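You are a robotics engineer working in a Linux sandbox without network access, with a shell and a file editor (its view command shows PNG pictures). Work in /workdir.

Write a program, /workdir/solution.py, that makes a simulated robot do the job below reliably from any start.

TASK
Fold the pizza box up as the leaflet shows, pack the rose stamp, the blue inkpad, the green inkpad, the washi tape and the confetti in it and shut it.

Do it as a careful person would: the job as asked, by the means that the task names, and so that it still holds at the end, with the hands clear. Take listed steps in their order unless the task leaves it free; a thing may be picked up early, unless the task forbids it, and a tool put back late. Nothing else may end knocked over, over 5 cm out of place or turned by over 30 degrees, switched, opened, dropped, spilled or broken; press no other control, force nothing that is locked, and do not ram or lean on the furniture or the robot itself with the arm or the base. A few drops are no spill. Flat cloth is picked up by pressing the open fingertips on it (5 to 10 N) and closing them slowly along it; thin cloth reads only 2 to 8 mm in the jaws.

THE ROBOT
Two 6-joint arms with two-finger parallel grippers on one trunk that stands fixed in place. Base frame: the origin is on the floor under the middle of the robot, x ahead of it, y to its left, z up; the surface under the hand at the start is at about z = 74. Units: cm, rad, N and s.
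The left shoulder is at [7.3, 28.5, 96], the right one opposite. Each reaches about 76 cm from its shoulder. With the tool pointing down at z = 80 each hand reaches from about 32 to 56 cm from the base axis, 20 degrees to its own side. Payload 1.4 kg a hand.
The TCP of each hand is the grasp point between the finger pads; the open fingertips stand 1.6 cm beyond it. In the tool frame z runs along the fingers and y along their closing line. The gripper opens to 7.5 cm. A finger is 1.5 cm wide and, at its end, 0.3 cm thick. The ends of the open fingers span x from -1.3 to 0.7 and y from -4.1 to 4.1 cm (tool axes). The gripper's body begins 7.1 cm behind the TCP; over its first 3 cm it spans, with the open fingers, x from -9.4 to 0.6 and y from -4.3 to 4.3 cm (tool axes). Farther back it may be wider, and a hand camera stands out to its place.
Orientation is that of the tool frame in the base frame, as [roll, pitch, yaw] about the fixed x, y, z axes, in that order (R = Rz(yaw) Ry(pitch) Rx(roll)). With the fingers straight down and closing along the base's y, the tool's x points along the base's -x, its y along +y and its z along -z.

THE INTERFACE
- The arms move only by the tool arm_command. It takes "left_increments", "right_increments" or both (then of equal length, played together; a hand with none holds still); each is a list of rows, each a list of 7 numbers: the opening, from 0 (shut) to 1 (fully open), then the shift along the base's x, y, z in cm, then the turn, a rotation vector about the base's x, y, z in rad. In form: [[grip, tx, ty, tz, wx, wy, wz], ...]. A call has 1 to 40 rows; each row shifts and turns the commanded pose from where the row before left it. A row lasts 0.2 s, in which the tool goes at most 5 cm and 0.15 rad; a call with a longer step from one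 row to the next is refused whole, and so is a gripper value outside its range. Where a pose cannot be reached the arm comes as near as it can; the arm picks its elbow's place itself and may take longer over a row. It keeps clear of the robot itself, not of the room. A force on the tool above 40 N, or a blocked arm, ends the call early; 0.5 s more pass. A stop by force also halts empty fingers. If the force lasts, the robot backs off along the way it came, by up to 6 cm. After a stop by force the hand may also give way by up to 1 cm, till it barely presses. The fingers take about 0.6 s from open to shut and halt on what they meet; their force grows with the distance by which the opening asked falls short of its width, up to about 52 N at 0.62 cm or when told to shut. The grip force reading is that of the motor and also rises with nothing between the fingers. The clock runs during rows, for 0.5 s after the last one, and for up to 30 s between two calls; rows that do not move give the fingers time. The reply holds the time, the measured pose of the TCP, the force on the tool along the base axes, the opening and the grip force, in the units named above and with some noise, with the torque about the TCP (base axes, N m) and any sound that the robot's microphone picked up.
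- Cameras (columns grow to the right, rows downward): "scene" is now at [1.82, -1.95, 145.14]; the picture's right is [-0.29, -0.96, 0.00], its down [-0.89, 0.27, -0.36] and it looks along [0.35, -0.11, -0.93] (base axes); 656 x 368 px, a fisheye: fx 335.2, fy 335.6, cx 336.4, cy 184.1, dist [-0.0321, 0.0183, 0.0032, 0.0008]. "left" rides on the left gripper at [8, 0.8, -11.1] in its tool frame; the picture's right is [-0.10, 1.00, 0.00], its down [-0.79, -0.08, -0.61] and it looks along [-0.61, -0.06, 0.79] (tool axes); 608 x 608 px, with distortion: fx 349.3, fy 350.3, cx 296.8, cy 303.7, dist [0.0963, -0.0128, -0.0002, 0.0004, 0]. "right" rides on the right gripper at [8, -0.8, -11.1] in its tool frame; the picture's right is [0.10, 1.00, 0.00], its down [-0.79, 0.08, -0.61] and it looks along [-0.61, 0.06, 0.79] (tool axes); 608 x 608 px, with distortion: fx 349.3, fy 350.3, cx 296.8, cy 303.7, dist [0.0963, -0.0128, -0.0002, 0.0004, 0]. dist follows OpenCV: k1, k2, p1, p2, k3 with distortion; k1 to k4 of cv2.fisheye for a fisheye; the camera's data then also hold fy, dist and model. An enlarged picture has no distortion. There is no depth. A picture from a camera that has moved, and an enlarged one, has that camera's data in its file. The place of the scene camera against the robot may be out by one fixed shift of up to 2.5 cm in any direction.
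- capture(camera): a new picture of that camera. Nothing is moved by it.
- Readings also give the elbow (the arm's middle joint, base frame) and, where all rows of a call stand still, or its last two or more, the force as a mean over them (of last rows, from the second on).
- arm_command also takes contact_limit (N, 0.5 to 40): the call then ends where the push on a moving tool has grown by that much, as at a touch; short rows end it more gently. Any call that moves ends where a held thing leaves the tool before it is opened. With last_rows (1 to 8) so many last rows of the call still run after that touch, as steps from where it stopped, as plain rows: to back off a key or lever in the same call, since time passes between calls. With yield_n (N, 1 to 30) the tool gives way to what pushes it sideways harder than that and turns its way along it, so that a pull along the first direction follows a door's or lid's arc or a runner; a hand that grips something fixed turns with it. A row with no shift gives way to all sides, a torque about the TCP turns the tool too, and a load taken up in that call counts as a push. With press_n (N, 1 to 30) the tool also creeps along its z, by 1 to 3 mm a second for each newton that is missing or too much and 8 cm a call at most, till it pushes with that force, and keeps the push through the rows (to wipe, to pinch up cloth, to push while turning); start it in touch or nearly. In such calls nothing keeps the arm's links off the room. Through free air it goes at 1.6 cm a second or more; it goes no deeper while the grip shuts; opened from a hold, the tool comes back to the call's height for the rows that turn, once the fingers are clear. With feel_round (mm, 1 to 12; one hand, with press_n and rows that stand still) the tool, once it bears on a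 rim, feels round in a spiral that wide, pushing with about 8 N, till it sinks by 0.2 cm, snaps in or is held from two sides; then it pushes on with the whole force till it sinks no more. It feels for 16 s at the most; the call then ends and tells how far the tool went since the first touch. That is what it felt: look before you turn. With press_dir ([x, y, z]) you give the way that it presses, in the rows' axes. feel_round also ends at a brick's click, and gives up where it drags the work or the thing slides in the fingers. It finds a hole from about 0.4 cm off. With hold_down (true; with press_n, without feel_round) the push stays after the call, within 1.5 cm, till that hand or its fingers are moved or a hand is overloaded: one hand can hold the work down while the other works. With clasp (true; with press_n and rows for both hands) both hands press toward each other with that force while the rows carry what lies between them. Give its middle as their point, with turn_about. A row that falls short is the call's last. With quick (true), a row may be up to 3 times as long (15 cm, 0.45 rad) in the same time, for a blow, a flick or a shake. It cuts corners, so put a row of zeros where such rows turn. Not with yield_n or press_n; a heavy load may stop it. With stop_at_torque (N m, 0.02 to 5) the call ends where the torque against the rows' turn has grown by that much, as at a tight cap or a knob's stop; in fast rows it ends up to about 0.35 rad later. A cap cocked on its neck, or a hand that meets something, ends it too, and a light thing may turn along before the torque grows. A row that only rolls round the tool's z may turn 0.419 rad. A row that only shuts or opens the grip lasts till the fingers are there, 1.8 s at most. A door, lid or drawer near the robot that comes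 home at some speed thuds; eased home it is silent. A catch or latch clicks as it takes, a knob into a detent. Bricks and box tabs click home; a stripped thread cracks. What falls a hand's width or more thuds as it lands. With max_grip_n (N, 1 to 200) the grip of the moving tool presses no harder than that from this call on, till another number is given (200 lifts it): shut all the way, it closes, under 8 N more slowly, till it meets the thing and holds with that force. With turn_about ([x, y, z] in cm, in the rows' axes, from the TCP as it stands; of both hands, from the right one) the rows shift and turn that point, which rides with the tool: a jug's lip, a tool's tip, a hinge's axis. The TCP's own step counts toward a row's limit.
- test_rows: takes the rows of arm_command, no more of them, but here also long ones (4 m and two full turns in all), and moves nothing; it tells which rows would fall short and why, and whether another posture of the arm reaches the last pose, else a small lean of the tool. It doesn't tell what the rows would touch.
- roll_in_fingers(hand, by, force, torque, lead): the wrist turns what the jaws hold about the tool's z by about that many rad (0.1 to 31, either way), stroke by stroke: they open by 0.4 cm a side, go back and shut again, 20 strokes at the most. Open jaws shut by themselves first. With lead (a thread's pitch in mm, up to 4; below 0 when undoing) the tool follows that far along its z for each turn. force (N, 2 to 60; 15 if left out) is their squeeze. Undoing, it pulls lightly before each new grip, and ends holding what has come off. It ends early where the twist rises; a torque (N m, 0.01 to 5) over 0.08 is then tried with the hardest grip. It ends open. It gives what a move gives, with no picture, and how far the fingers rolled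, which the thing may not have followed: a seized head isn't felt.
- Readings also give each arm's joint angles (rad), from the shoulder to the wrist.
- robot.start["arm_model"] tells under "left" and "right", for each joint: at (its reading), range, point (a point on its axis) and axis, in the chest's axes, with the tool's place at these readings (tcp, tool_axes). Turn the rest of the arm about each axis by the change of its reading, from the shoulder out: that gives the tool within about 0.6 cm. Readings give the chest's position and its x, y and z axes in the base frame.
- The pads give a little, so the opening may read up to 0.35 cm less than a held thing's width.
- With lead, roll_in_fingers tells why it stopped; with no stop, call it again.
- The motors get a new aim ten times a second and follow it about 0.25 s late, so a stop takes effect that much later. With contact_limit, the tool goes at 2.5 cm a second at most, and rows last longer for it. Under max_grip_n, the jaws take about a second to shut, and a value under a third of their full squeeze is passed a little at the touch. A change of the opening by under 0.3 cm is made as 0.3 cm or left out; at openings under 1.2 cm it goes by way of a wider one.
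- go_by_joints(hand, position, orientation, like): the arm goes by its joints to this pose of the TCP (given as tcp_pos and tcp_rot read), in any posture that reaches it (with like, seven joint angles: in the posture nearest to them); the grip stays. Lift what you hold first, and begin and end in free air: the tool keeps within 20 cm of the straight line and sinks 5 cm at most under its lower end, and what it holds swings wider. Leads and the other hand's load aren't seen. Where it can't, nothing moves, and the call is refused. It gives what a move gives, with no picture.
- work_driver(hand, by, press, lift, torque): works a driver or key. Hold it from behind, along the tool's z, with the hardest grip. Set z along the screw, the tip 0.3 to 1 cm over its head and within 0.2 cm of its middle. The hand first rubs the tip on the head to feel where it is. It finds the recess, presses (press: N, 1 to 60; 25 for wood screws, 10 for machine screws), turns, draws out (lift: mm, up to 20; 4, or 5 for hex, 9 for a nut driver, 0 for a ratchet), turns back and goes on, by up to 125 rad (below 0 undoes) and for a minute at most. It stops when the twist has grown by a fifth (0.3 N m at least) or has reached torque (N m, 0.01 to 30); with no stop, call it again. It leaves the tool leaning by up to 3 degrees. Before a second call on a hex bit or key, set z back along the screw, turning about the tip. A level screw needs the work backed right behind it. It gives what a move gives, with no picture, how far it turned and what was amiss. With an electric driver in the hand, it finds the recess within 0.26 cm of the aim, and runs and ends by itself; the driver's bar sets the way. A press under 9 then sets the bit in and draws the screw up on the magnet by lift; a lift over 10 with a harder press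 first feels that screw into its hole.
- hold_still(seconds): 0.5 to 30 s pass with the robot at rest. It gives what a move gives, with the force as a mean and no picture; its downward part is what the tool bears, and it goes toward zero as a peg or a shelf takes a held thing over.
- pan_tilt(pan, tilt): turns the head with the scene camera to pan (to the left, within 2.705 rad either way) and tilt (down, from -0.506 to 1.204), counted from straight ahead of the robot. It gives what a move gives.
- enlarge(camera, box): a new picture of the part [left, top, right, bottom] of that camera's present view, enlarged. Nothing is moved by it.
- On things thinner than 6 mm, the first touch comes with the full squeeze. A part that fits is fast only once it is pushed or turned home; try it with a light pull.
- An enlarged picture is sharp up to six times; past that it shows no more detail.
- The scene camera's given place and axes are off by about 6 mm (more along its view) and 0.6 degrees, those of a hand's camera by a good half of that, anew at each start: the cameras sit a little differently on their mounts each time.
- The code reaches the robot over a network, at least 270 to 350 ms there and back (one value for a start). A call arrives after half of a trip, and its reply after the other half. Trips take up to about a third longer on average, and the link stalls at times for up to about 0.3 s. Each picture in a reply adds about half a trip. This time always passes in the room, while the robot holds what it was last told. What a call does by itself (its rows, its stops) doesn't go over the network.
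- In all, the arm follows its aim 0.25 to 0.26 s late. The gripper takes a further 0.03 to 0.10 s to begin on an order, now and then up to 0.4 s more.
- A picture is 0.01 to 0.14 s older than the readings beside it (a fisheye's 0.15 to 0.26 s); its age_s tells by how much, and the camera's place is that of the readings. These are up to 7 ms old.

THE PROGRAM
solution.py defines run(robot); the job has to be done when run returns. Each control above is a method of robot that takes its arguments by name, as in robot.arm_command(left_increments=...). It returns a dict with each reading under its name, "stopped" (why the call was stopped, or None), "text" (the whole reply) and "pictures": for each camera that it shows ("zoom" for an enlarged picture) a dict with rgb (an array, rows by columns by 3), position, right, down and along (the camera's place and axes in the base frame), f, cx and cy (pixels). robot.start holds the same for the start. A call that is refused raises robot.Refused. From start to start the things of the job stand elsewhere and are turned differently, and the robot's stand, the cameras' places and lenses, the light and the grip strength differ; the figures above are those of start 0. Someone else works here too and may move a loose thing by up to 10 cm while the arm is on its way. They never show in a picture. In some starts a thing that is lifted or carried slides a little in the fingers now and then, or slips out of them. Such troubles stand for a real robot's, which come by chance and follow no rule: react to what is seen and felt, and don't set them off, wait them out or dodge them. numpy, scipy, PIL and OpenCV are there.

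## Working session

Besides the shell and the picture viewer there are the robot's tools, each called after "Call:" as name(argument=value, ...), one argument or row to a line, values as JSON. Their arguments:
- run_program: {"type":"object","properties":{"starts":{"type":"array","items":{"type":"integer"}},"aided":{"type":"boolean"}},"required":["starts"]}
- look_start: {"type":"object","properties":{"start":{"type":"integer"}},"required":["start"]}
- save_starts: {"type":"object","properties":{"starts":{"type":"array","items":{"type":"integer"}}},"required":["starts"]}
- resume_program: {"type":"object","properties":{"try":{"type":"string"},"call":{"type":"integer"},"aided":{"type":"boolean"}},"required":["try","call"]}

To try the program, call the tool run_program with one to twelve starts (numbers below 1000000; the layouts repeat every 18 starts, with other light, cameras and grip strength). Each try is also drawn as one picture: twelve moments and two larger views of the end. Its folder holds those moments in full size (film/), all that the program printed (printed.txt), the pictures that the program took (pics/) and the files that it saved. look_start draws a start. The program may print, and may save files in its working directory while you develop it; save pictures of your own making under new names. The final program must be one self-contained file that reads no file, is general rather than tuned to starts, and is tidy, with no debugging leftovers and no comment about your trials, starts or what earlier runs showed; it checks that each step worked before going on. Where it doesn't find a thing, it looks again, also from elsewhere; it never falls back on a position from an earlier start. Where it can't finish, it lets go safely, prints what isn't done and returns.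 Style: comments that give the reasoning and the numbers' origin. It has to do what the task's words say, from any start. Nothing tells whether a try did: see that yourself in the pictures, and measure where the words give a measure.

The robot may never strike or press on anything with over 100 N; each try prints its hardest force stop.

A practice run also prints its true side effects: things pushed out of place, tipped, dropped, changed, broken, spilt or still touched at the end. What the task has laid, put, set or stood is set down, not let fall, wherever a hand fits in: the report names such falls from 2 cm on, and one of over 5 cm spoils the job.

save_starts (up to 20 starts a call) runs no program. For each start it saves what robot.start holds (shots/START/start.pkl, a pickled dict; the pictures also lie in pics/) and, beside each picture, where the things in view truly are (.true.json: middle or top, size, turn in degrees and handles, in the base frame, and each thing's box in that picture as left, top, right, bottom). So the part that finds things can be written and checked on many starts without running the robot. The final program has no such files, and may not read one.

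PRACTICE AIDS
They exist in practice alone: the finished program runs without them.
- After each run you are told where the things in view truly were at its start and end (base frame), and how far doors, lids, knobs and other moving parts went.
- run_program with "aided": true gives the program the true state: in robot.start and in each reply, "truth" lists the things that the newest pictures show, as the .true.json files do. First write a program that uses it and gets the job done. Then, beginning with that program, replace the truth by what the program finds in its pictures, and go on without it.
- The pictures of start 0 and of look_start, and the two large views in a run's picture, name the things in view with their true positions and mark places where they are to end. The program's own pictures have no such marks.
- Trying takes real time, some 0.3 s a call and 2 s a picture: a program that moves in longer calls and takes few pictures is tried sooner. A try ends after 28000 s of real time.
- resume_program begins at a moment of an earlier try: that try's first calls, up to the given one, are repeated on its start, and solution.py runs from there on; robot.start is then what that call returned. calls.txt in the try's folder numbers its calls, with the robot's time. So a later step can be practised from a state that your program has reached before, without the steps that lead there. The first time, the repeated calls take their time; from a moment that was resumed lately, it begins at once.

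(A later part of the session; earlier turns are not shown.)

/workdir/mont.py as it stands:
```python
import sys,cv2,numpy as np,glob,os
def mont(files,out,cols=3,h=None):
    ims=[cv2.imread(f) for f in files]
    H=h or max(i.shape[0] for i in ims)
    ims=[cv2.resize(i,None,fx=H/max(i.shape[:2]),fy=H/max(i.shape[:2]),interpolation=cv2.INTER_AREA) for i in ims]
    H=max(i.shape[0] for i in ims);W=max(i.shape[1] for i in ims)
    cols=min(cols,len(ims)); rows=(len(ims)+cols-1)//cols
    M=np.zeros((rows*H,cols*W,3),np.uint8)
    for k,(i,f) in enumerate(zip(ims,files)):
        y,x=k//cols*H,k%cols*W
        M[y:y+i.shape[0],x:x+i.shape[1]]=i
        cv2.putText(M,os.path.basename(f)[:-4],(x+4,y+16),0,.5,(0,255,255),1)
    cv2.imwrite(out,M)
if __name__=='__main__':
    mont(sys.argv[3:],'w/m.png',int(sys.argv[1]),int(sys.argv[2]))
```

Call:
run_program(
  starts=[12,1,10],
  aided=true,
)

```text
start 12: the program ran to its end; ended at 1076 s after 697 calls; force stops 1, the hardest at 40 N; side effects: none; picture: runs/058_start12/film.png
truly, at the start (base frame, cm): pizza box middle [31.8, 14.5, 74.1], turned -19.0 degrees; rose stamp middle [44.3, -18.0, 75.4], turned -176.0 degrees; pizza box inside top [31.9, 14.6, 74.2], turned -19.0 degrees; blue inkpad middle [44.3, -25.2, 75.3], turned 175.0 degrees; green inkpad middle [37.1, -25.1, 75.3], turned -178.0 degrees; washi tape middle [37.2, -17.9, 75.3], turned 179.0 degrees; confetti middle [41.1, -10.8, 75.4], turned 179.0 degrees; pizza box front wall middle [28.7, 5.3, 74.1], turned to -0.0 degrees (shut 90.0, open 0.0); pizza box wall top middle [27.8, 2.6, 74.1], turned to -0.0 degrees (shut 90.0, open 0.0); pizza box inner wall middle [26.9, -0.1, 74.1], turned to -0.0 degrees (shut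 90.0, open 0.0); pizza box left front ear middle [18.6, 8.7, 74.1], turned to -0.0 degrees (shut 90.0, open 0.0); pizza box left side middle [21.7, 17.9, 74.1], turned to -0.0 degrees (shut 90.0, open 0.0); pizza box right front ear middle [38.8, 1.8, 74.1], turned to -0.0 degrees (shut 90.0, open 0.0); gift goods tray middle [40.9, -18.0, 74.6], turned 179.0 degrees; pizza box right side middle [42.0, 11.0, 74.1], turned to -0.0 degrees (shut 90.0, open 0.0); pizza box back wall middle [34.9, 23.6, 74.1], turned to -0.0 degrees (shut 90.0, open 0.0)
truly, at the end (base frame, cm): pizza box middle [37.6, 17.3, 74.1], turned 1.0 degrees; rose stamp middle [44.3, -18.0, 75.4], turned -176.0 degrees; pizza box inside top [37.6, 17.4, 74.2], turned 1.0 degrees; blue inkpad middle [44.3, -25.2, 75.3], turned 175.0 degrees; green inkpad middle [37.1, -25.1, 75.3], turned -178.0 degrees; washi tape middle [37.2, -17.9, 75.3], turned 179.0 degrees; confetti middle [41.1, -10.8, 75.4], turned 179.0 degrees; pizza box right side middle [46.1, 17.4, 76.7], turned to 80.6 degrees (shut 90.0, open 0.0); pizza box right back ear middle [46.0, 27.0, 76.6], turned to -0.5 degrees (shut 90.0, open 0.0); pizza box right front ear middle [46.3, 7.7, 76.7], turned to -0.5 degrees (shut 90.0, open 0.0); pizza box leaflet middle [64.1, 17.2, 87.3], turned -86.0 degrees; pizza box back wall middle [37.4, 26.9, 74.1], turned to 0.0 degrees (shut 90.0, open 0.0); pizza box front wall middle [37.7, 7.6, 74.1], turned to 0.0 degrees (shut 90.0, open 0.0); pizza box wall top middle [37.8, 4.8, 74.1], turned to -0.0 degrees (shut 90.0, open 0.0); pizza box left side middle [29.0, 17.2, 76.7], turned to 79.4 degrees (shut 90.0, open 0.0); pizza box right lid wing middle [46.9, 36.6, 74.2], turned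 to 0.8 degrees (shut 90.0, open 0.0)
truly, parts that move: pizza box front wall turns from 90 (shut) to 0 (open) degrees: -0 at the start, -0 to 0.9 on the way, 0 at the end; pizza box wall top turns from 90 (shut) to 0 (open) degrees: -0 at the start, -0.1 to -0 on the way, -0 at the end; pizza box inner wall turns from 90 (shut) to 0 (open) degrees: -0 at the start, -0.1 to -0 on the way, -0 at the end; pizza box left front ear turns from 90 (shut) to 0 (open) degrees: -0 at the start, -13.8 to 0.5 on the way, -0.9 at the end; pizza box left side turns from 90 (shut) to 0 (open) degrees: -0 at the start, -0 to 142.6 on the way, 79.4 at the end; pizza box right front ear turns from 90 (shut) to 0 (open) degrees: -0 at the start, -6.3 to 0.9 on the way, -0.5 at the end; pizza box right side turns from 90 (shut) to 0 (open) degrees: -0 at the start, -0 to 140.8 on the way, 80.6 at the end; pizza box back wall turns from 90 (shut) to 0 (open) degrees: -0 at the start, -0.9 to 0.9 on the way, 0 at the end
 [35 16 -0.04] 7.83 | sideL=80 sideR=7 [36.1 15.9 -3]
916 angle sideR 6.44 | sideL=80 sideR=7 [36.1 15.9 -3]
922 touch [-0.14 0.25 -0.07] | sideL=80 sideR=7 [36.1 15.9 -3]
930 lift 6.71 [[1.15 -0.05] [-5.56 -0.28]] 40 0 | sideL=80 sideR=7 [36.4 15.9 -3]
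932 lifted 4.88 | sideL=80 sideR=19 [35.6 16.2 -3]
937 settle [35.1 15.98 -0.05] 8.37 [36.5 16 0.04] 5.22 | sideL=80 sideR=19 [35.5 16.2 -3]
938 angle sideR 18.12 | sideL=80 sideR=19 [35.5 16.2 -3]
947 pinch 0.18 -20 [38] 0 | sideL=80 sideR=66 [34.2 16.4 -2]
950 bent | sideL=80 sideR=128 [36.8 15.9 -3]
954 settle [34.64 16.19 -0.05] 9.17 [37.25 17.5 0.04] 4.21 | sideL=80 sideR=64 [33.5 16.5 -6]
957 angle sideR 65.33 | sideL=80 sideR=64 [33.5 16.5 -6]
963 touch [-0.16 0.32 -0.11] | sideL=80 sideR=64 [33.2 16.6 -6]
968 nip 4.63 159.6 6 0 | sideL=80 sideR=139 [33.3 16.6 -6]
972 settle [32.71 16.34 -0.1] 18.1 [37.25 17.5 0.04] 4.21 | sideL=80 sideR=76 [33.1 16.6 -6]
981 touch [-0.02 0.06 0.06] | sideL=80 sideR=76 [33.1 16.6 -6]
982 drag [4.84 1.04 0.15] | sideL=80 sideR=76 [33.1 16.6 -6]
988 settle [36.39 17.35 -0.02] 25.45 [37.25 17.5 0.04] 4.21 | sideL=80 sideR=75 [36.9 17.3 -1]
994 touch [-0.11 0.13 -0.02] | sideL=80 sideR=75 [36.9 17.3 -1]
996 drag [0.97 0.07 0.07] | sideL=80 sideR=75 [36.9 17.3 -1]
1000 settle [37.1 17.42 -0] 36.28 [37.25 17.5 0.04] 4.21 | sideL=80 sideR=75 [37.9 17.1 0]
1007 touch [-0.09 0.06 -0.07] | sideL=80 sideR=75 [37.9 17.1 0]
1008 drag [0.2 0.07 0.04] | sideL=80 sideR=75 [37.9 17.1 0]
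1012 settle [37.12 17.36 0] 37.33 [37.25 17.5 0.04] 4.21 | sideL=80 sideR=75 [38 17.1 0]
1019 touch [-0.05 0.05 -0.06] | sideL=80 sideR=75 [38 17.1 0]
1021 drag [0.14 0.14 0.04] | sideL=80 sideR=75 [38 17.1 0]
1025 settle [37.2 17.45 0.01] 14.78 [37.25 17.5 0.04] 4.21 | sideL=80 sideR=75 [38.1 17.2 1]
1032 touch [-0.09 0.13 -0.07] | sideL=80 sideR=75 [38.1 17.2 1]
1033 drag [0.08 0.05 0.03] | sideL=80 sideR=75 [38.1 17.2 1]
1041 angle sideR 75.97 | sideL=80 sideR=75 [38.1 17.2 1]
1048 touch [-0.31 0.34 -0.11] | sideL=80 sideR=75 [38 17.2 1]
1052 nip 5.27 166 7 0 | sideL=80 sideR=141 [38.1 17.2 1]
1057 settle [37.29 17.24 0.01] 40.34 [37.25 17.5 0.04] 4.21 | sideL=79 sideR=81 [37.5 17.3 1]
1066 touch [-0.12 0.11 0.03] | sideL=79 sideR=81 [37.5 17.3 1]
1067 drag [0.37 0.25 0.03] | sideL=79 sideR=81 [37.5 17.3 1]
1071 settle [36.9 17.44 0.01] 7.91 [37.25 17.5 0.04] 4.21 | sideL=79 sideR=81 [37.6 17.3 1]
1076 angle sideR 81.29 | sideL=79 sideR=81 [37.6 17.3 1]
1076 sides | sideL=79 sideR=81 [37.6 17.3 1]

start 1: the program ran to its end; ended at 379 s after 206 calls; force stops 1, the hardest at 40 N; side effects: none; picture: runs/058_start1/film.png
truly, at the start (base frame, cm): pizza box middle [47.9, 20.4, 74.1], turned -9.0 degrees; rose stamp middle [43.2, -22.5, 75.4], turned 89.0 degrees; blue inkpad middle [36.1, -21.9, 75.3], turned 80.0 degrees; green inkpad middle [36.8, -14.7, 75.3], turned 87.0 degrees; washi tape middle [44.0, -15.4, 75.3], turned 84.0 degrees; confetti middle [50.8, -19.9, 75.4], turned 84.0 degrees; gift goods tray middle [43.6, -19.1, 74.6], turned 84.0 degrees; pizza box left front ear middle [35.8, 12.5, 74.1], turned to -0.0 degrees (shut 90.0, open 0.0); pizza box inner wall middle [45.4, 5.3, 74.1], turned to -0.0 degrees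 (shut 90.0, open 0.0); pizza box left side middle [37.3, 22.1, 74.1], turned to -0.0 degrees (shut 90.0, open 0.0); pizza box wall top middle [45.9, 8.0, 74.1], turned to -0.0 degrees (shut 90.0, open 0.0); pizza box front wall middle [46.3, 10.9, 74.1], turned to -0.0 degrees (shut 90.0, open 0.0); pizza box left back ear middle [38.8, 31.6, 74.1], turned to 0.0 degrees (shut 90.0, open 0.0); pizza box right front ear middle [56.9, 9.1, 74.1], turned to -0.0 degrees (shut 90.0, open 0.0); pizza box back wall middle [49.4, 29.9, 74.1], turned to -0.0 degrees (shut 90.0, open 0.0); pizza box right side middle [58.4, 18.7, 74.1], turned to -0.0 degrees (shut 90.0, open 0.0)
truly, at the end (base frame, cm): pizza box middle [37.5, 15.2, 74.1], turned -6.0 degrees; rose stamp middle [43.2, -22.5, 75.4], turned 89.0 degrees; pizza box inside top [37.5, 15.4, 74.3], turned -6.0 degrees; blue inkpad middle [36.1, -21.9, 75.3], turned 80.0 degrees; green inkpad middle [36.8, -14.7, 75.3], turned 87.0 degrees; washi tape middle [44.0, -15.4, 75.3], turned 84.0 degrees; confetti middle [50.8, -19.9, 75.4], turned 84.0 degrees; pizza box right side middle [46.0, 14.4, 76.7], turned to 80.9 degrees (shut 90.0, open 0.0); pizza box right front ear middle [45.0, 4.7, 76.7], turned to -0.7 degrees (shut 90.0, open 0.0); pizza box right back ear middle [46.9, 23.9, 76.6], turned to -0.7 degrees (shut 90.0, open 0.0); pizza box front wall middle [36.5, 5.6, 74.1], turned to 0.1 degrees (shut 90.0, open 0.0); pizza box back wall middle [38.4, 24.8, 74.1], turned to 0.0 degrees (shut 90.0, open 0.0); pizza box wall top middle [36.2, 2.8, 74.1], turned to -0.1 degrees (shut 90.0, open 0.0); pizza box inner wall middle [35.9, 0.0, 74.1], turned to -0.1 degrees (shut 90.0, open 0.0); pizza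 box right lid wing middle [49.0, 33.4, 74.1], turned to 0.4 degrees (shut 90.0, open 0.0); pizza box left side middle [28.1, 16.2, 76.4], turned to 60.7 degrees (shut 90.0, open 0.0)
truly, parts that move: pizza box left front ear turns from 90 (shut) to 0 (open) degrees: -0 at the start, -0 to 0.2 on the way, 0 at the end; pizza box inner wall turns from 90 (shut) to 0 (open) degrees: -0 at the start, -0.1 to -0 on the way, -0.1 at the end; pizza box left side turns from 90 (shut) to 0 (open) degrees: -0 at the start, -0 to 126.5 on the way, 60.7 at the end; pizza box wall top turns from 90 (shut) to 0 (open) degrees: -0 at the start, -0.1 to -0 on the way, -0.1 at the end; pizza box front wall turns from 90 (shut) to 0 (open) degrees: -0 at the start, -0 to 0.4 on the way, 0.1 at the end; pizza box left back ear turns from 90 (shut) to 0 (open) degrees: 0 at the start, 0 to 0.3 on the way, 0.3 at the end; pizza box right front ear turns from 90 (shut) to 0 (open) degrees: -0 at the start, -6.6 to 0.6 on the way, -0.7 at the end; pizza box back wall turns from 90 (shut) to 0 (open) degrees: -0 at the start, -0.5 to 0.1 on the way, 0 at the end
omething outside); the commanded pose is now the measured one
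283 settle [41.55 14.59 -0.07] 1.26 [40.25 15.25 -0.04] 0.05 | sideL=61 sideR=25 [41.8 14.6 -4]
   see#36 left True [75 81] {'sideL': 19} [-0.6 0 0.2]
286 angle sideR 23.55 | sideL=61 sideR=25 [41.8 14.6 -4]
   see#37 left False [0 41]  [-0.6 0 0.2]
trying again: the left hand can't reach [54.3 13.6 79.9]
while letting go: the left hand can't reach [56.  12.9 83. ]
290 settle [43.74 14.35 -0.07] 4.77 [40.25 15.25 -0.04] 0.05 | sideL=61 sideR=25 [41.8 14.6 -4]
   see#39 left True [58 60] {'sideL': 19} [-0.4 0.2 -0.3]
299 touch [-0.27 0.05 0.24] | sideL=61 sideR=25 [41.8 14.6 -4]
301 drag [-1.19 0.41 0.04] | sideL=61 sideR=25 [41.8 14.6 -4]
   see#40 left True [69 87] {'sideL': 19} [0.4 -0.2 -0.2]
305 settle [42.24 14.36 -0.07] 2.09 [40.25 15.25 -0.04] 0.05 | sideL=61 sideR=25 [41.8 14.6 -4]
309 angle sideR 24.65 | sideL=61 sideR=25 [41.8 14.6 -4]
317 pinch 0.16 -12 [38] -12 | sideL=61 sideR=74 [42 14.8 -4]
320 bent | sideL=61 sideR=126 [42.5 14.3 -3]
324 settle [41.78 14.63 -0.06] 1.28 [40.25 15.25 -0.04] 0.05 | sideL=61 sideR=63 [40.2 14.8 -5]
326 angle sideR 64.37 | sideL=61 sideR=63 [40.2 14.8 -5]
   see#44 left True [81 93] {'sideL': 20} [-0.5 -0.2 0.9]
332 touch [-0.23 0.18 -0.27] | sideL=61 sideR=63 [40 14.8 -5]
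337 nip 4.56 158.93 6 0 | sideL=61 sideR=140 [40.1 14.8 -4]
342 settle [39.79 14.64 -0.07] 0.5 [40.25 15.25 -0.04] 0.05 | sideL=61 sideR=76 [39.8 14.8 -5]
   see#45 left True [66 71] {'sideL': 20} [-0.4 0 1.2]
343 angle sideR 77.19 | sideL=61 sideR=76 [39.8 14.8 -5]
   see#46 left True [81 96] {'sideL': 20} [-0.4 -0 1]
350 touch [-0.36 0.23 -0.18] | sideL=61 sideR=76 [39.8 14.8 -5]
trying again: stopped: stopped in row 6 (left hand): the force on the tool passed its limit at 40 N (the readings are from after the stop); the commanded pose is now the measured one
356 settle [39.48 14.79 -0.07] 0.51 [40.25 15.25 -0.04] 0.05 | sideL=61 sideR=76 [38.1 15 -6]
   see#48 left True [67 78] {'sideL': 20} [-0.2 -0 1.1]
360 angle sideR 78.55 | sideL=61 sideR=76 [38.1 15 -6]
   see#49 left True [83 97] {'sideL': 20} [-0.2 -0 1.1]
367 touch [-0.33 0.1 -0.16] | sideL=61 sideR=76 [38.1 15 -6]
372 nip 5.27 166 7 0 | sideL=61 sideR=140 [38.2 15.1 -6]
377 settle [37.88 14.97 -0.09] 2.25 [40.25 15.25 -0.04] 0.05 | sideL=61 sideR=81 [37.5 15.2 -6]
   see#50 left True [93 100] {'sideL': 20} [-0.4 0 0.8]
378 angle sideR 81.32 | sideL=61 sideR=81 [37.5 15.2 -6]
378 sides | sideL=61 sideR=81 [37.5 15.2 -6]

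start 10: the program ran to its end; ended at 254 s after 127 calls; force stops 0; side effects: none; picture: runs/058_start10/film.png
truly, at the start (base frame, cm): pizza box middle [42.7, 29.2, 74.1], turned 10.0 degrees; rose stamp middle [39.7, -5.4, 75.4], turned 89.0 degrees; pizza box inside top [42.7, 29.4, 74.2], turned 10.0 degrees; blue inkpad middle [32.5, -4.9, 75.3], turned 81.0 degrees; green inkpad middle [33.2, 2.2, 75.3], turned 88.0 degrees; washi tape middle [40.4, 1.6, 75.3], turned 84.0 degrees; confetti middle [47.2, -2.8, 75.4], turned 84.0 degrees; pizza box left front ear middle [34.0, 17.7, 74.1], turned to -0.0 degrees (shut 90.0, open 0.0); pizza box left side middle [32.2, 27.3, 74.1], turned to -0.0 degrees (shut 90.0, open 0.0); pizza box front wall middle [44.5, 19.7, 74.1], turned to -0.0 degrees (shut 90.0, open 0.0); pizza box wall top middle [45.0, 16.9, 74.1], turned to -0.0 degrees (shut 90.0, open 0.0); pizza box inner wall middle [45.5, 14.1, 74.1], turned to -0.0 degrees (shut 90.0, open 0.0); pizza box left back ear middle [30.5, 36.7, 74.1], turned to 0.0 degrees (shut 90.0, open 0.0); pizza box back wall middle [41.0, 38.7, 74.1], turned to -0.0 degrees (shut 90.0, open 0.0); pizza box right front ear middle [55.0, 21.6, 74.1], turned to -0.0 degrees (shut 90.0, open 0.0); pizza box right side middle [53.3, 31.1, 74.1], turned to -0.0 degrees (shut 90.0, open 0.0)
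truly, at the end (base frame, cm): pizza box middle [37.9, 28.3, 74.1], turned 2.0 degrees; rose stamp middle [39.7, -5.4, 75.4], turned 89.0 degrees; pizza box inside top [37.9, 28.4, 74.3], turned 2.0 degrees; blue inkpad middle [32.5, -4.9, 75.3], turned 81.0 degrees; green inkpad middle [33.2, 2.2, 75.3], turned 88.0 degrees; washi tape middle [40.4, 1.6, 75.3], turned 84.0 degrees; confetti middle [47.2, -2.8, 75.4], turned 84.0 degrees; pizza box right side middle [46.8, 28.6, 76.6], turned to 74.4 degrees (shut 90.0, open 0.0); pizza box right front ear middle [47.1, 18.9, 76.6], turned to -1.1 degrees (shut 90.0, open 0.0); pizza box right back ear middle [46.5, 38.2, 76.6], turned to -1.2 degrees (shut 90.0, open 0.0); pizza box front wall middle [38.2, 18.7, 74.1], turned to 0.2 degrees (shut 90.0, open 0.0); pizza box back wall middle [37.6, 37.9, 74.1], turned to -0.0 degrees (shut 90.0, open 0.0); pizza box leaflet middle [69.1, 29.1, 87.3], turned -94.0 degrees; pizza box wall top middle [38.3, 15.8, 74.1], turned to 0.0 degrees (shut 90.0, open 0.0); pizza box inner wall middle [38.4, 13.0, 74.2], turned to 0.0 degrees (shut 90.0, open 0.0); pizza box right lid wing middle [47.0, 47.8, 74.1], turned to 0.3 degrees (shut 90.0, open 0.0)
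truly, parts that move: pizza box left front ear turns from 90 (shut) to 0 (open) degrees: -0 at the start, -0 to -0 on the way, -0 at the end; pizza box left side turns from 90 (shut) to 0 (open) degrees: -0 at the start, -0 to 127.1 on the way, 62 at the end; pizza box front wall turns from 90 (shut) to 0 (open) degrees: -0 at the start, -0 to 0.3 on the way, 0.2 at the end; pizza box wall top turns from 90 (shut) to 0 (open) degrees: -0 at the start, -0 to -0 on the way, 0 at the end; pizza box inner wall turns from 90 (shut) to 0 (open) degrees: -0 at the start, -0 to -0 on the way, 0 at the end; pizza box left back ear turns from 90 (shut) to 0 (open) degrees: 0 at the start, 0 to 0.1 on the way, 0.1 at the end; pizza box back wall turns from 90 (shut) to 0 (open) degrees: -0 at the start, -0.1 to 0.1 on the way, -0 at the end; pizza box right front ear turns from 90 (shut) to 0 (open) degrees: -0 at the start, -2.6 to 0.2 on the way, -1.1 at the end
eL=20 sideR=0 [40.9 28 6]
121 angle sideL 20.73 | sideL=20 sideR=0 [40.9 28 6]
134 pinch 0.15 -20 [38] 0 | sideL=68 sideR=1 [41.4 27.9 6]
138 bent | sideL=127 sideR=1 [41 27.8 5]
141 settle [40.7 27.88 0.1] 18.09 [40.25 28 -0.04] 13.99 | sideL=64 sideR=1 [43.8 28.3 8]
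   see#16 left True [62 83] {'sideL': 18} [-1.8 -0.3 -0.3]
148 angle sideL 81.64 | sideL=64 sideR=1 [43.8 28.3 8]
148 settle [42 27.99 0.13] 22.5 [40.25 28 -0.04] 13.99 | sideL=64 sideR=1 [43.8 28.3 8]
   see#17 left True [48 83] {'sideL': 18} [-1.3 0.3 -0.1]
158 touch [-0.3 0.09 -0.14] | sideL=64 sideR=1 [43.8 28.3 8]
159 drag [-2.28 -0.54 -0.18] | sideL=64 sideR=1 [43.8 28.3 8]
   see#18 left True [57 78] {'sideL': 18} [-0.6 -0.2 0.1]
163 settle [41.84 27.71 0.07] 17.82 [40.25 28 -0.04] 13.99 | sideL=63 sideR=1 [42.4 27.9 4]
   see#19 left True [81 89] {'sideL': 18} [-0.4 -0.2 0.2]
168 angle sideR 0.1 | sideL=63 sideR=1 [42.4 27.9 4]
   see#20 left True [72 79] {'sideL': 18} [-0.4 -0.1 0.1]
174 touch [-0.28 0.31 -0.13] | sideL=63 sideR=1 [42.4 27.8 4]
183 lift 6.59 [[1.08 -0.02] [-5.51 -0.27]] 25 0 | sideL=63 sideR=1 [42.6 27.9 4]
185 lifted 4.69 | sideL=63 sideR=10 [42.4 27.9 5]
190 settle [42.11 27.74 0.07] 17.95 [40.25 28 -0.04] 13.99 | sideL=63 sideR=10 [42.6 27.9 5]
   see#21 left True [76 85] {'sideL': 19} [-0.3 -0.2 -0.8]
192 angle sideR 9.33 | sideL=63 sideR=10 [42.6 27.9 5]
   see#22 left True [66 72] {'sideL': 19} [-0.3 -0.1 -0.8]
198 touch [-0.1 0.21 -0.06] | sideL=63 sideR=10 [42.6 27.9 5]
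207 lift 6.61 [[1.08 -0] [-5.53 -0.24]] 40 0 | sideL=63 sideR=10 [43 27.9 5]
210 lifted 2.51 | sideL=62 sideR=20 [41.5 28 5]
216 settle [42.37 27.75 0.07] 18.39 [40.25 28 -0.04] 13.99 | sideL=62 sideR=20 [41.6 28 5]
217 angle sideR 20.48 | sideL=62 sideR=20 [41.6 28 5]
226 pinch 0.15 -12 [38] 0 | sideL=62 sideR=77 [41.2 27.9 5]
229 bent | sideL=62 sideR=128 [41.9 28.2 5]
233 settle [41.43 27.97 0.08] 17.57 [40.25 28 -0.04] 13.99 | sideL=62 sideR=64 [38.9 28.2 2]
   see#26 left True [68 97] {'sideL': 20} [-0 -0.1 0.1]
236 angle sideR 65.86 | sideL=62 sideR=64 [38.9 28.2 2]
   see#27 left True [67 90] {'sideL': 20} [-0 -0.1 0.1]
242 touch [-0.31 0.22 -0.08] | sideL=62 sideR=64 [38.6 28.3 2]
247 nip 4.67 159.99 6 0 | sideL=62 sideR=137 [38.2 28.3 2]
252 settle [38.87 28.11 0.04] 16.06 [40.25 28 -0.04] 13.99 | sideL=62 sideR=74 [37.9 28.3 2]
   see#28 left True [69 103] {'sideR': 9} [0.7 -0.1 -0.6]
253 angle sideR 83.71 | sideL=62 sideR=74 [37.9 28.3 2]
253 sides | sideL=62 sideR=74 [37.9 28.3 2]
```

```bash
cd /workdir && grep -v -e touch -e settle runs/058_start12/printed.txt | cut -c1-170 | head -120; python3 mont.py 3 560 runs/058_start10/see0{15,16,17,19,27,28}.jpg
```

```text
60 drag [4.57 1.36 0.32] | sideL=0 sideR=0 [31.8 14.5 -19]
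74 drag [1.03 0.1 0.18] | sideL=0 sideR=0 [35.4 15.7 -10]
86 drag [0.24 0.1 0.14] | sideL=0 sideR=0 [36.3 15.7 -8]
99 drag [-0.21 0.03 0.13] | sideL=0 sideR=0 [36.7 15.7 -7]
111 drag [-0.3 -0.06 0.13] | sideL=0 sideR=0 [36.6 15.7 -7]
124 drag [-0.13 -0.02 0.11] | sideL=0 sideR=0 [36.5 15.7 -6]
136 drag [0.05 -0.02 0.11] | sideL=0 sideR=0 [36.5 15.6 -6]
148 drag [-0.39 0.28 0.08] | sideL=0 sideR=0 [36.9 15.3 -5]
161 drag [-0.37 0.27 0.08] | sideL=0 sideR=0 [36.8 15.3 -5]
173 drag [-0.26 0.12 0.06] | sideL=0 sideR=0 [36.7 15.4 -4]
182 angle sideL -0.02 | sideL=0 sideR=0 [36.7 15.4 -3]
195 lift 5.92 [[0.4 0.04] [-5.52 -0.1]] 25 0 | sideL=0 sideR=0 [36.3 15.3 -4]
198 lifted 3.96 | sideL=6 sideR=0 [36.3 15.2 -4]
   see#30 left True [64 67] {'sideL': 6} [-0.5 0.4 0.4]
212 drag [0.15 0.37 0.06] | sideL=6 sideR=0 [36.1 15.2 -4]
   see#31 left True [65 68] {'sideL': 6} [-0.6 0.4 0.4]
221 angle sideL 5.93 | sideL=6 sideR=0 [36.1 15.3 -4]
trying again: stopped: out of reach
235 angle sideL 5.28 | sideL=6 sideR=0 [35.8 15.5 -5]
249 lift 6.2 [[1.01 0.08] [-5.19 -0.04]] 40 -24 | sideL=6 sideR=0 [35.9 15.3 -4]
252 lifted 3.92 | sideL=13 sideR=0 [35.8 15.3 -5]
259 angle sideL 13.06 | sideL=13 sideR=0 [35.7 15.3 -5]
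274 lift 6.25 [[1.19 0.16] [-5.05 -0.01]] 40 -24 | sideL=13 sideR=0 [35.8 15.1 -5]
276 lifted 5.06 | sideL=63 sideR=0 [36 15.1 -5]
283 angle sideL 27.83 | sideL=29 sideR=0 [36.6 14.9 -4]
291 pinch 0.18 -8 [27] -12 | sideL=80 sideR=1 [36.7 14.8 -4]
293 bent | sideL=117 sideR=1 [37 14.6 -5]
   see#41 left True [100 123] {'sideL': 19} [-0.7 0.3 0.4]
   see#42 left True [69 76] {'sideL': 19} [-0.7 0.3 0.5]
308 drag [-1.47 0.99 0.06] | sideL=58 sideR=1 [38 14.7 -4]
   see#43 left True [67 92] {'sideL': 20} [0.2 -0.1 0.4]
   see#44 left True [47 75] {'sideL': 20} [0.1 0.1 0.4]
321 drag [-2.28 1.08 0.06] | sideL=58 sideR=1 [37.9 14.8 -4]
   see#45 left True [70 96] {'sideL': 21} [0.5 -0.3 -0.4]
   see#46 left True [49 77] {'sideL': 21} [0.4 -0.1 -0.5]
334 drag [-2.27 1.1 0.06] | sideL=58 sideR=1 [37.6 15 -3]
   see#47 left True [69 91] {'sideL': 21} [0.5 -0 0]
   see#48 left True [44 73] {'sideL': 21} [0.4 0.2 -0.1]
346 drag [-2.18 0.8 0.05] | sideL=58 sideR=1 [37.5 15 -3]
   see#49 left True [69 90] {'sideL': 21} [0.5 -0 0.3]
   see#50 left True [45 76] {'sideL': 21} [0.5 0.2 0.2]
359 drag [-2.03 0.75 0.05] | sideL=58 sideR=1 [37.3 15.1 -3]
   see#51 left True [75 90] {'sideL': 22} [0.5 0 0.5]
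   see#52 left False [23 59] {'sideL': 22} [0.5 0 0.5]
   see#53 left False [40 81] {'sideL': 22} [0.5 0 0.5]
trying again: the left hand doesn't see the box where it should be
392 drag [-1.57 0.56 0] | sideL=58 sideR=1 [37.2 15.1 -3]
404 drag [-1.41 0.64 0] | sideL=58 sideR=1 [37.2 15.2 -3]
416 drag [-1.37 0.5 0] | sideL=58 sideR=1 [37.1 15.2 -3]
429 drag [-1.3 0.57 0] | sideL=58 sideR=1 [37.1 15.2 -3]
441 drag [-1.3 0.49 0] | sideL=58 sideR=1 [37.1 15.2 -3]
451 angle sideL 58.48 | sideL=58 sideR=1 [37 15.2 -3]
462 nip 4.1 154.26 6 0 | sideL=141 sideR=1 [37.3 15.3 -2]
479 drag [-1.36 0.32 -0] | sideL=76 sideR=1 [37.3 15.3 -2]
491 drag [-1.26 0.45 0] | sideL=76 sideR=1 [37.3 15.3 -2]
503 drag [-1.26 0.33 -0] | sideL=76 sideR=1 [37.3 15.3 -2]
516 drag [-1.18 0.4 0] | sideL=76 sideR=1 [37.2 15.3 -2]
528 drag [-1.22 0.31 -0] | sideL=76 sideR=1 [37.2 15.3 -2]
538 angle sideL 77.33 | sideL=76 sideR=1 [37.2 15.3 -2]
549 nip 5.27 166 7 0 | sideL=143 sideR=1 [37.1 15.3 -2]
565 drag [-1.33 0.38 -0.01] | sideL=81 sideR=1 [37.2 15.4 -2]
578 drag [-1.22 0.44 -0] | sideL=81 sideR=1 [37.2 15.3 -2]
590 drag [-1.21 0.41 -0] | sideL=81 sideR=1 [37.2 15.3 -2]
602 drag [-1.2 0.42 -0] | sideL=81 sideR=1 [37.1 15.4 -2]
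615 drag [-1.16 0.43 -0] | sideL=81 sideR=1 [37.1 15.4 -2]
625 angle sideL 81.73 | sideL=81 sideR=1 [37.1 15.4 -2]
637 drag [-1.23 0.38 -0.01] | sideL=81 sideR=1 [37.1 15.4 -2]
650 drag [-1.16 0.49 -0] | sideL=81 sideR=1 [37.1 15.4 -2]
662 drag [-1.18 0.42 -0] | sideL=81 sideR=1 [37.1 15.4 -2]
675 drag [-1.13 0.45 -0] | sideL=81 sideR=1 [37.1 15.4 -2]
688 drag [-1.13 0.38 -0] | sideL=81 sideR=1 [37.1 15.4 -2]
698 angle sideR 0.19 | sideL=81 sideR=1 [37.1 15.4 -2]
712 lift 6.03 [[0.38 -0.15] [-5.65 -0.4]] 25 12 | sideL=81 sideR=0 [37.6 15.3 -2]
714 lifted 4.97 | sideL=81 sideR=8 [37.5 15.3 -2]
729 drag [-1.68 0.47 -0.01] | sideL=81 sideR=8 [37.7 15.3 -2]
742 drag [-1.73 0.32 -0.01] | sideL=81 sideR=8 [37.7 15.3 -2]
754 drag [-1.57 0.48 -0.01] | sideL=81 sideR=8 [37.6 15.3 -2]
766 drag [-1.54 0.49 -0.01] | sideL=81 sideR=8 [37.6 15.3 -2]
779 drag [-1.42 0.5 -0.01] | sideL=81 sideR=8 [37.5 15.4 -2]
789 angle sideR 7.96 | sideL=81 sideR=8 [37.5 15.4 -2]
810 lift 2.42 [[-1.85 -0.08] [-4.27 -0.14]] 40 24 | sideL=81 sideR=3 [37.5 15.4 -2]
   see#124 left True [62 96] {'sideR': 5} [-0.8 0 -0.1]
   see#125 left True [56 87] {'sideR': 5} [-0.7 -0 -0.1]
828 drag [-2.49 0.73 0.01] | sideL=80 sideR=2 [38.2 15.3 -3]
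840 drag [-2.11 0.69 0.01] | sideL=80 sideR=7 [38 15.3 -3]
853 drag [-1.87 0.62 0.01] | sideL=80 sideR=7 [37.9 15.3 -3]
866 drag [-1.8 0.6 0.01] | sideL=80 sideR=7 [37.8 15.4 -3]
878 drag [-1.69 0.57 0.01] | sideL=80 sideR=7 [37.7 15.4 -3]
886 angle sideR 7.35 | sideL=80 sideR=7 [37.7 15.4 -3]
trying again: stopped: stopped in row 7 (left hand): the force on the tool passed its limit at 40 N (the readings are from after the stop); the commanded pose is now the 
907 drag [-1.89 0.54 0.01] | sideL=80 sideR=7 [37.7 15.4 -3]
916 angle sideR 6.44 | sideL=80 sideR=7 [36.1 15.9 -3]
930 lift 6.71 [[1.15 -0.05] [-5.56 -0.28]] 40 0 | sideL=80 sideR=7 [36.4 15.9 -3]
932 lifted 4.88 | sideL=80 sideR=19 [35.6 16.2 -3]
938 angle sideR 18.12 | sideL=80 sideR=19 [35.5 16.2 -3]
947 pinch 0.18 -20 [38] 0 | sideL=80 sideR=66 [34.2 16.4 -2]
950 bent | sideL=80 sideR=128 [36.8 15.9 -3]
957 angle sideR 65.33 | sideL=80 sideR=64 [33.5 16.5 -6]
968 nip 4.63 159.6 6 0 | sideL=80 sideR=139 [33.3 16.6 -6]
982 drag [4.84 1.04 0.15] | sideL=80 sideR=76 [33.1 16.6 -6]
996 drag [0.97 0.07 0.07] | sideL=80 sideR=75 [36.9 17.3 -1]
1008 drag [0.2 0.07 0.04] | sideL=80 sideR=75 [37.9 17.1 0]
1021 drag [0.14 0.14 0.04] | sideL=80 sideR=75 [38 17.1 0]
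1033 drag [0.08 0.05 0.03] | sideL=80 sideR=75 [38.1 17.2 1]
1041 angle sideR 75.97 | sideL=80 sideR=75 [38.1 17.2 1]
1052 nip 5.27 166 7 0 | sideL=80 sideR=141 [38.1 17.2 1]
1067 drag [0.37 0.25 0.03] | sideL=79 sideR=81 [37.5 17.3 1]
1076 angle sideR 81.29 | sideL=79 sideR=81 [37.6 17.3 1]
1076 sides | sideL=79 sideR=81 [37.6 17.3 1]
```

View /workdir/w/m.png

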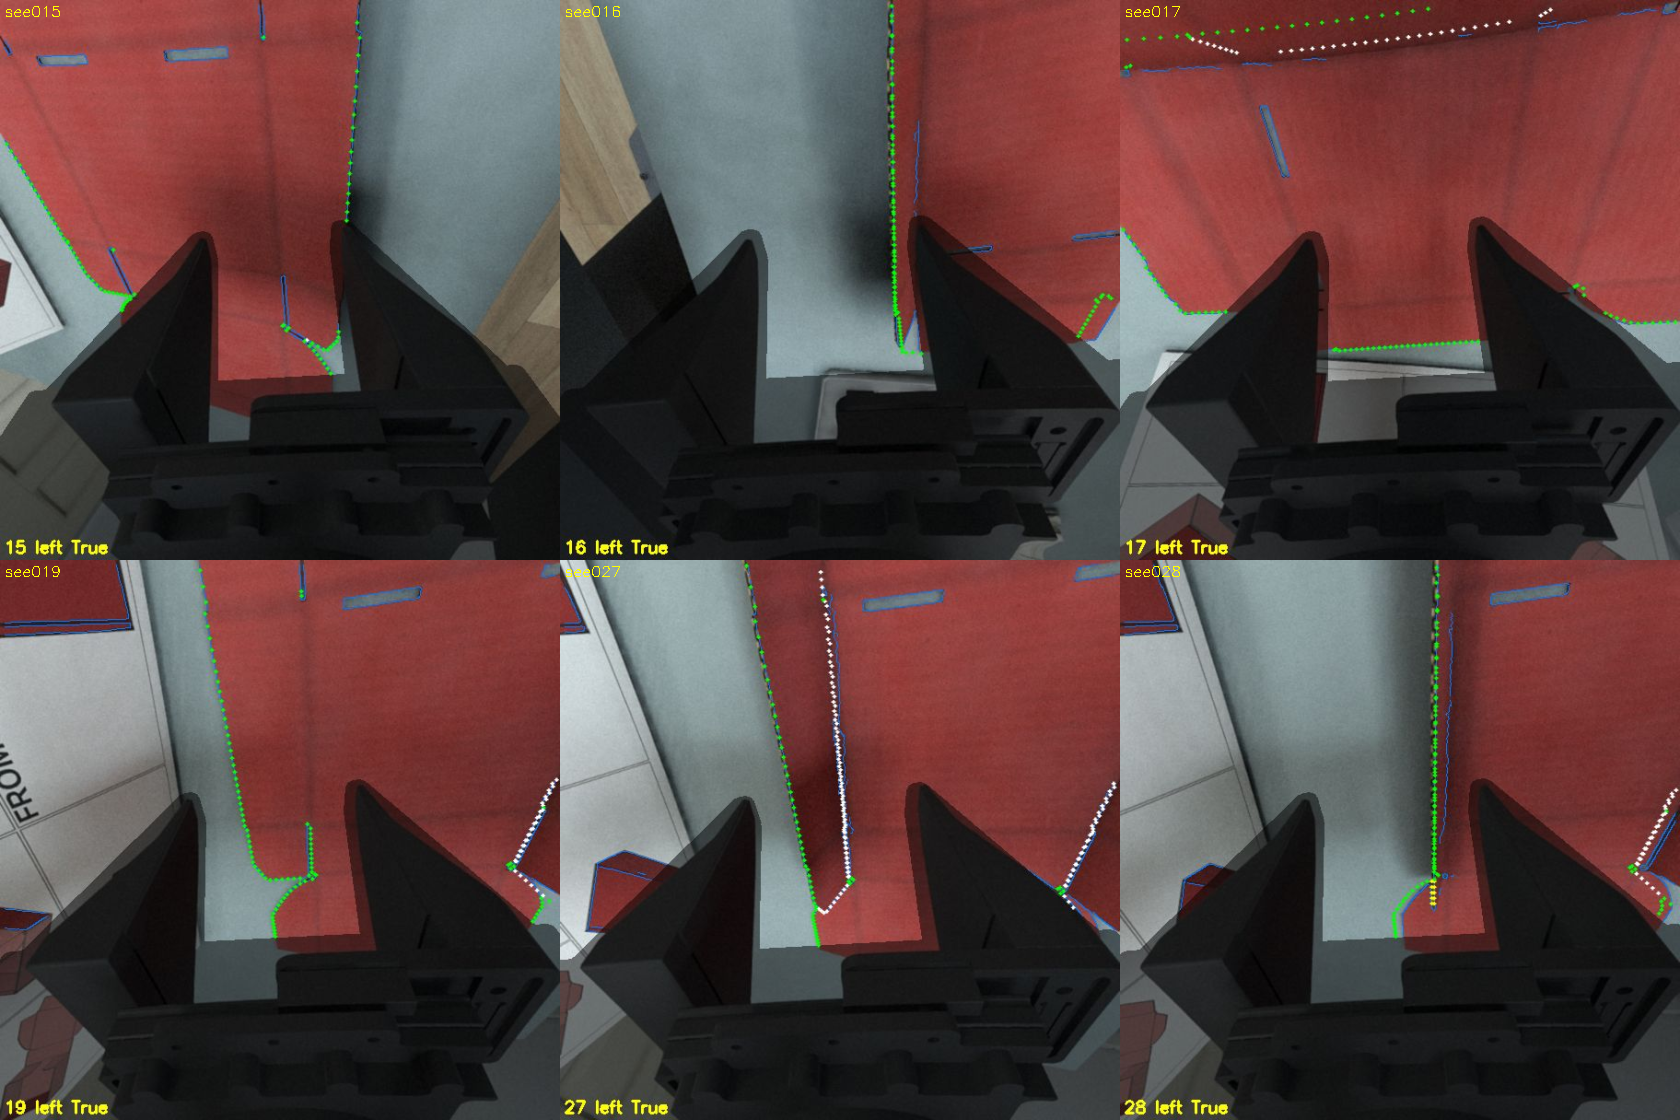

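```bash
cd /workdir && grep -n "def nip" -A28 old/lib*.py | cut -c1-230 | head -90; ls runs/058_start1 | grep -v see; grep -n "40 N" runs/058_start1/calls.txt | cut -c1-300 | head; sed -n 1,3p runs/058_start1/calls.txt | cut -c1-400
```

```text
old/lib4.py:59:    def nip(s,a,g1,Tm=27,N=12):
old/lib4.py-60-        b=s.b; T=np.radians(Tm); s.hover(a,0,8)
old/lib4.py-61-        b.path(s.h,[s.pt(0,7.4,a,1.2),s.pt(T,7.4,a,.8),s.pt(T,7.4,a,.3,N)],step=2,hold=1); s.say('land')
old/lib4.py-62-        gs=np.linspace(7.4,g1,12)[1:]
old/lib4.py-63-        b.path(s.h,[s.pt(T,g,a,.3,N) for g in gs],kw=dict(max_grip_n=20),hold=2); s.say('nip')
old/lib4.py-64-        b.path(s.h,[s.pt(T,g,a,.3,N) for g in np.linspace(g1,7.4,6)[1:]]+[s.pt(T,7.4,a,1),s.pt(0,7.4,a,2),s.pt(0,7.4,a,8)]); s.say('free')
old/lib4.py-65-    def out(s,T,gap,x,z,g=None,F=(0,0)):
old/lib4.py-66-        """row with the outer tip's pad edge at x,z; F=(inward, up) on that tip"""
old/lib4.py-67-        tip,R=s.pose(T,gap,x+gap*np.cos(T),z-gap*np.sin(T)); Fw=F[0]*s.inw+F[1]*UP; yo=-s.inw*np.cos(T)+UP*np.sin(T)
old/lib4.py-68-        return tip,R,(gap/7.5 if g is None else g),np.r_[Fw,np.cross(yo*gap/2,Fw)]
old/lib4.py-69-    def fold(s,th0,top=165,T0=-20,Tm=45,move=None):
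old/lib4.py-70-        b=s.b; r=np.radians; L=s.L
old/lib4.py-71-        hh=min(2.0,(L*np.sin(r(th0))-.2)/np.cos(r(T0)))
old/lib4.py-72-        def P(th,T,gap,back=0,g=None,F=(0,0)):
old/lib4.py-73-            th,T=r(th),r(T); x=-L*np.cos(th)-hh*np.sin(T)-back*np.cos(T); z=L*np.sin(th)+.08-hh*np.cos(T)+max(0,back*np.sin(T))
old/lib4.py-74-            return s.out(T,gap,x,z,g,F)
old/lib4.py-75-        p=P(th0,T0,6,1); b.path(s.h,[(p[0]+5*UP,)+p[1:]],kw=dict(max_grip_n=200)); b.cap(s.h); s.update()
old/lib4.py-76-        b.path(s.h,[P(th0,T0,6,1),P(th0,T0,hh/np.tan(r(th0-T0))+.8,.2)],step=1.5); s.say('astride')
old/lib4.py-77-        pts=[]
old/lib4.py-78-        for psi in np.linspace(th0-T0,62,4)[:4 if th0-T0<62 else 0]: pts.append(P(psi+T0,T0,hh/np.tan(r(psi))+.2))
old/lib4.py-79-        b.path(s.h,pts+[P(78+T0,T0,.5,g=0),P(90+T0,T0,.16,g=0)],step=1,hold=3); s.say('pinched')
old/lib4.py-80-        b.path(s.h,[P(90+T,T,.16,g=0) for T in np.linspace(T0,0,3)[1:]]); s.say('90')
old/lib4.py-81-        if move is not None:
old/lib4.py-82-            s.o=s.o+move; b.path(s.h,[P(90,0,.16,g=0)],step=1.5); s.say('moved')
old/lib4.py-83-        b.path(s.h,[P(90+T,T,.16,g=0,F=(0,-1)) for T in np.linspace(0,Tm,5)[1:]]); s.say('over')
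old/lib4.py-84-        rad=L-hh
old/lib4.py-85-        def Q(th,T,gap,f=0): return s.out(r(T),gap,-rad*np.cos(r(th))-.1*np.sin(r(th)),.08+rad*np.sin(r(th))-.1*np.cos(r(th)),F=(0,-f))
old/lib4.py-86-        b.path(s.h,[Q(92+Tm,Tm,1.3,5),Q(150,25,2.2,6)]); s.say('press1')
old/lib4.py-87-        b.path(s.h,[Q(top,5,3,7)],hold=2); s.say('press2'); b.cap(s.h)
calls.txt
film
film.png
pics
printed.txt
solution.py
start.pkl
1 3.4 s arm_command
2 5.0 s pan_tilt
3 6.3 s hold_still
```

```bash
cd /workdir && grep -v -e touch -e settle runs/058_start1/printed.txt | cut -c1-200 | head -42; grep -v -e touch -e settle runs/058_start10/printed.txt | cut -c1-150 | head -14
```

```text
63 drag [-6.88 -5.53 0.12] | sideL=0 sideR=0 [47.9 20.4 -9]
77 drag [-1.52 -1.06 0.11] | sideL=0 sideR=0 [42.7 16.1 -8]
86 angle sideL -0.02 | sideL=0 sideR=0 [41.9 15.4 -6]
100 lift 5.82 [[0.1 -0.06] [-5.72 -0.12]] 25 0 | sideL=0 sideR=0 [41.7 15.4 -6]
102 lifted 3.63 | sideL=0 sideR=0 [41.4 15.3 -6]
108 angle sideL 4.09 | sideL=0 sideR=0 [41.1 15.3 -6]
123 lift 5.91 [[0.2 -0.05] [-5.71 -0.14]] 40 0 | sideL=0 sideR=0 [41 15.2 -6]
125 lifted 4.7 | sideL=4 sideR=0 [40.9 15.2 -6]
   see#16 left True [64 73] {'sideL': 9} [-0.7 0.2 -0.4]
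132 angle sideL 12.49 | sideL=4 sideR=0 [40.8 15.1 -6]
   see#17 left True [63 68] {'sideL': 6} [-0.7 0.2 -0.4]
146 lift 5.79 [[0.06 -0.08] [-5.73 -0.16]] 40 0 | sideL=4 sideR=0 [40.6 15.1 -7]
149 lifted 3.8 | sideL=15 sideR=0 [40.7 15 -7]
156 angle sideL 17.22 | sideL=15 sideR=0 [40.6 15 -7]
168 pinch 0.16 -20 [38] 0 | sideL=67 sideR=1 [41.4 14.5 -6]
172 bent | sideL=126 sideR=1 [41.1 14.3 -7]
   see#20 left True [62 82] {'sideL': 18} [-2.4 0.4 0.3]
   see#21 left True [31 53] {'sideL': 18} [-2.4 0.6 0.4]
183 angle sideL 80.81 | sideL=63 sideR=1 [43.7 14.3 -5]
   see#22 left True [82 98] {'sideL': 18} [-1.7 0.1 0.3]
   see#23 left True [81 93] {'sideL': 18} [-1.6 0.1 0.3]
192 angle sideR 0.12 | sideL=63 sideR=1 [43.7 14.3 -5]
   see#24 left True [71 81] {'sideL': 18} [-1.5 0 0.3]
207 lift 6.53 [[1.09 -0.2] [-5.43 -0.44]] 25 0 | sideL=63 sideR=1 [43.8 14.3 -5]
209 lifted 5.42 | sideL=62 sideR=9 [43.5 14.4 -5]
   see#25 left True [78 86] {'sideL': 18} [-1.2 0.1 -0.2]
216 angle sideR 8.87 | sideL=62 sideR=9 [43.7 14.4 -4]
   see#26 left True [67 73] {'sideL': 18} [-1.1 0.1 -0.2]
230 lift 6.47 [[1.06 -0.17] [-5.41 -0.38]] 40 0 | sideL=62 sideR=10 [43.9 14.4 -4]
trying again: stopped: stopped in row 5 (left hand): the arm was blocked (hand on something outside); the commanded pose is now the measured one
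   see#27 left True [68 73] {'sideL': 19} [-1 0.2 -0.1]
239 angle sideR 19.8 | sideL=62 sideR=21 [42.2 14.7 -4]
trying again: the left hand can't reach [51.9 14.1 79.9]
   see#28 left True [74 82] {'sideL': 19} [-0.8 0.1 -0.1]
244 angle sideR 20.35 | sideL=62 sideR=21 [42.2 14.7 -4]
   see#30 left False [3 49]  [-0.4 0.2 0.1]
256 pinch 0 -12 [38] -12 | sideL=62 sideR=16 [42.2 14.6 -4]
trying again: the jaws missed the card
   see#33 left True [82 102] {'sideL': 19} [-0.7 -0.1 -0.3]
   see#34 left True [78 89] {'sideL': 19} [-0.8 -0 -0.2]
263 angle sideR 15.81 | sideL=62 sideR=16 [42.2 14.6 -4]
   see#35 left True [56 61] {'sideL': 19} [-0.7 0 -0.2]
64 drag [-2.27 -1.23 -0.22] | sideL=0 sideR=0 [42.7 29.2 10]
73 angle sideL 0.01 | sideL=0 sideR=0 [41.5 28.4 6]
87 lift 5.6 [[0.07 -0] [-5.53 -0.06]] 25 0 | sideL=0 sideR=0 [41.3 28.3 6]
90 lifted 2.62 | sideL=7 sideR=0 [41 28.1 6]
97 angle sideL 9.04 | sideL=7 sideR=0 [40.6 28 5]
111 lift 5.53 [[0.07 -0.04] [-5.46 -0.13]] 40 0 | sideL=7 sideR=0 [40.5 27.9 5]
113 lifted 4.71 | sideL=43 sideR=0 [40.8 28 6]
121 angle sideL 20.73 | sideL=20 sideR=0 [40.9 28 6]
134 pinch 0.15 -20 [38] 0 | sideL=68 sideR=1 [41.4 27.9 6]
138 bent | sideL=127 sideR=1 [41 27.8 5]
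   see#16 left True [62 83] {'sideL': 18} [-1.8 -0.3 -0.3]
148 angle sideL 81.64 | sideL=64 sideR=1 [43.8 28.3 8]
   see#17 left True [48 83] {'sideL': 18} [-1.3 0.3 -0.1]
159 drag [-2.28 -0.54 -0.18] | sideL=64 sideR=1 [43.8 28.3 8]
```

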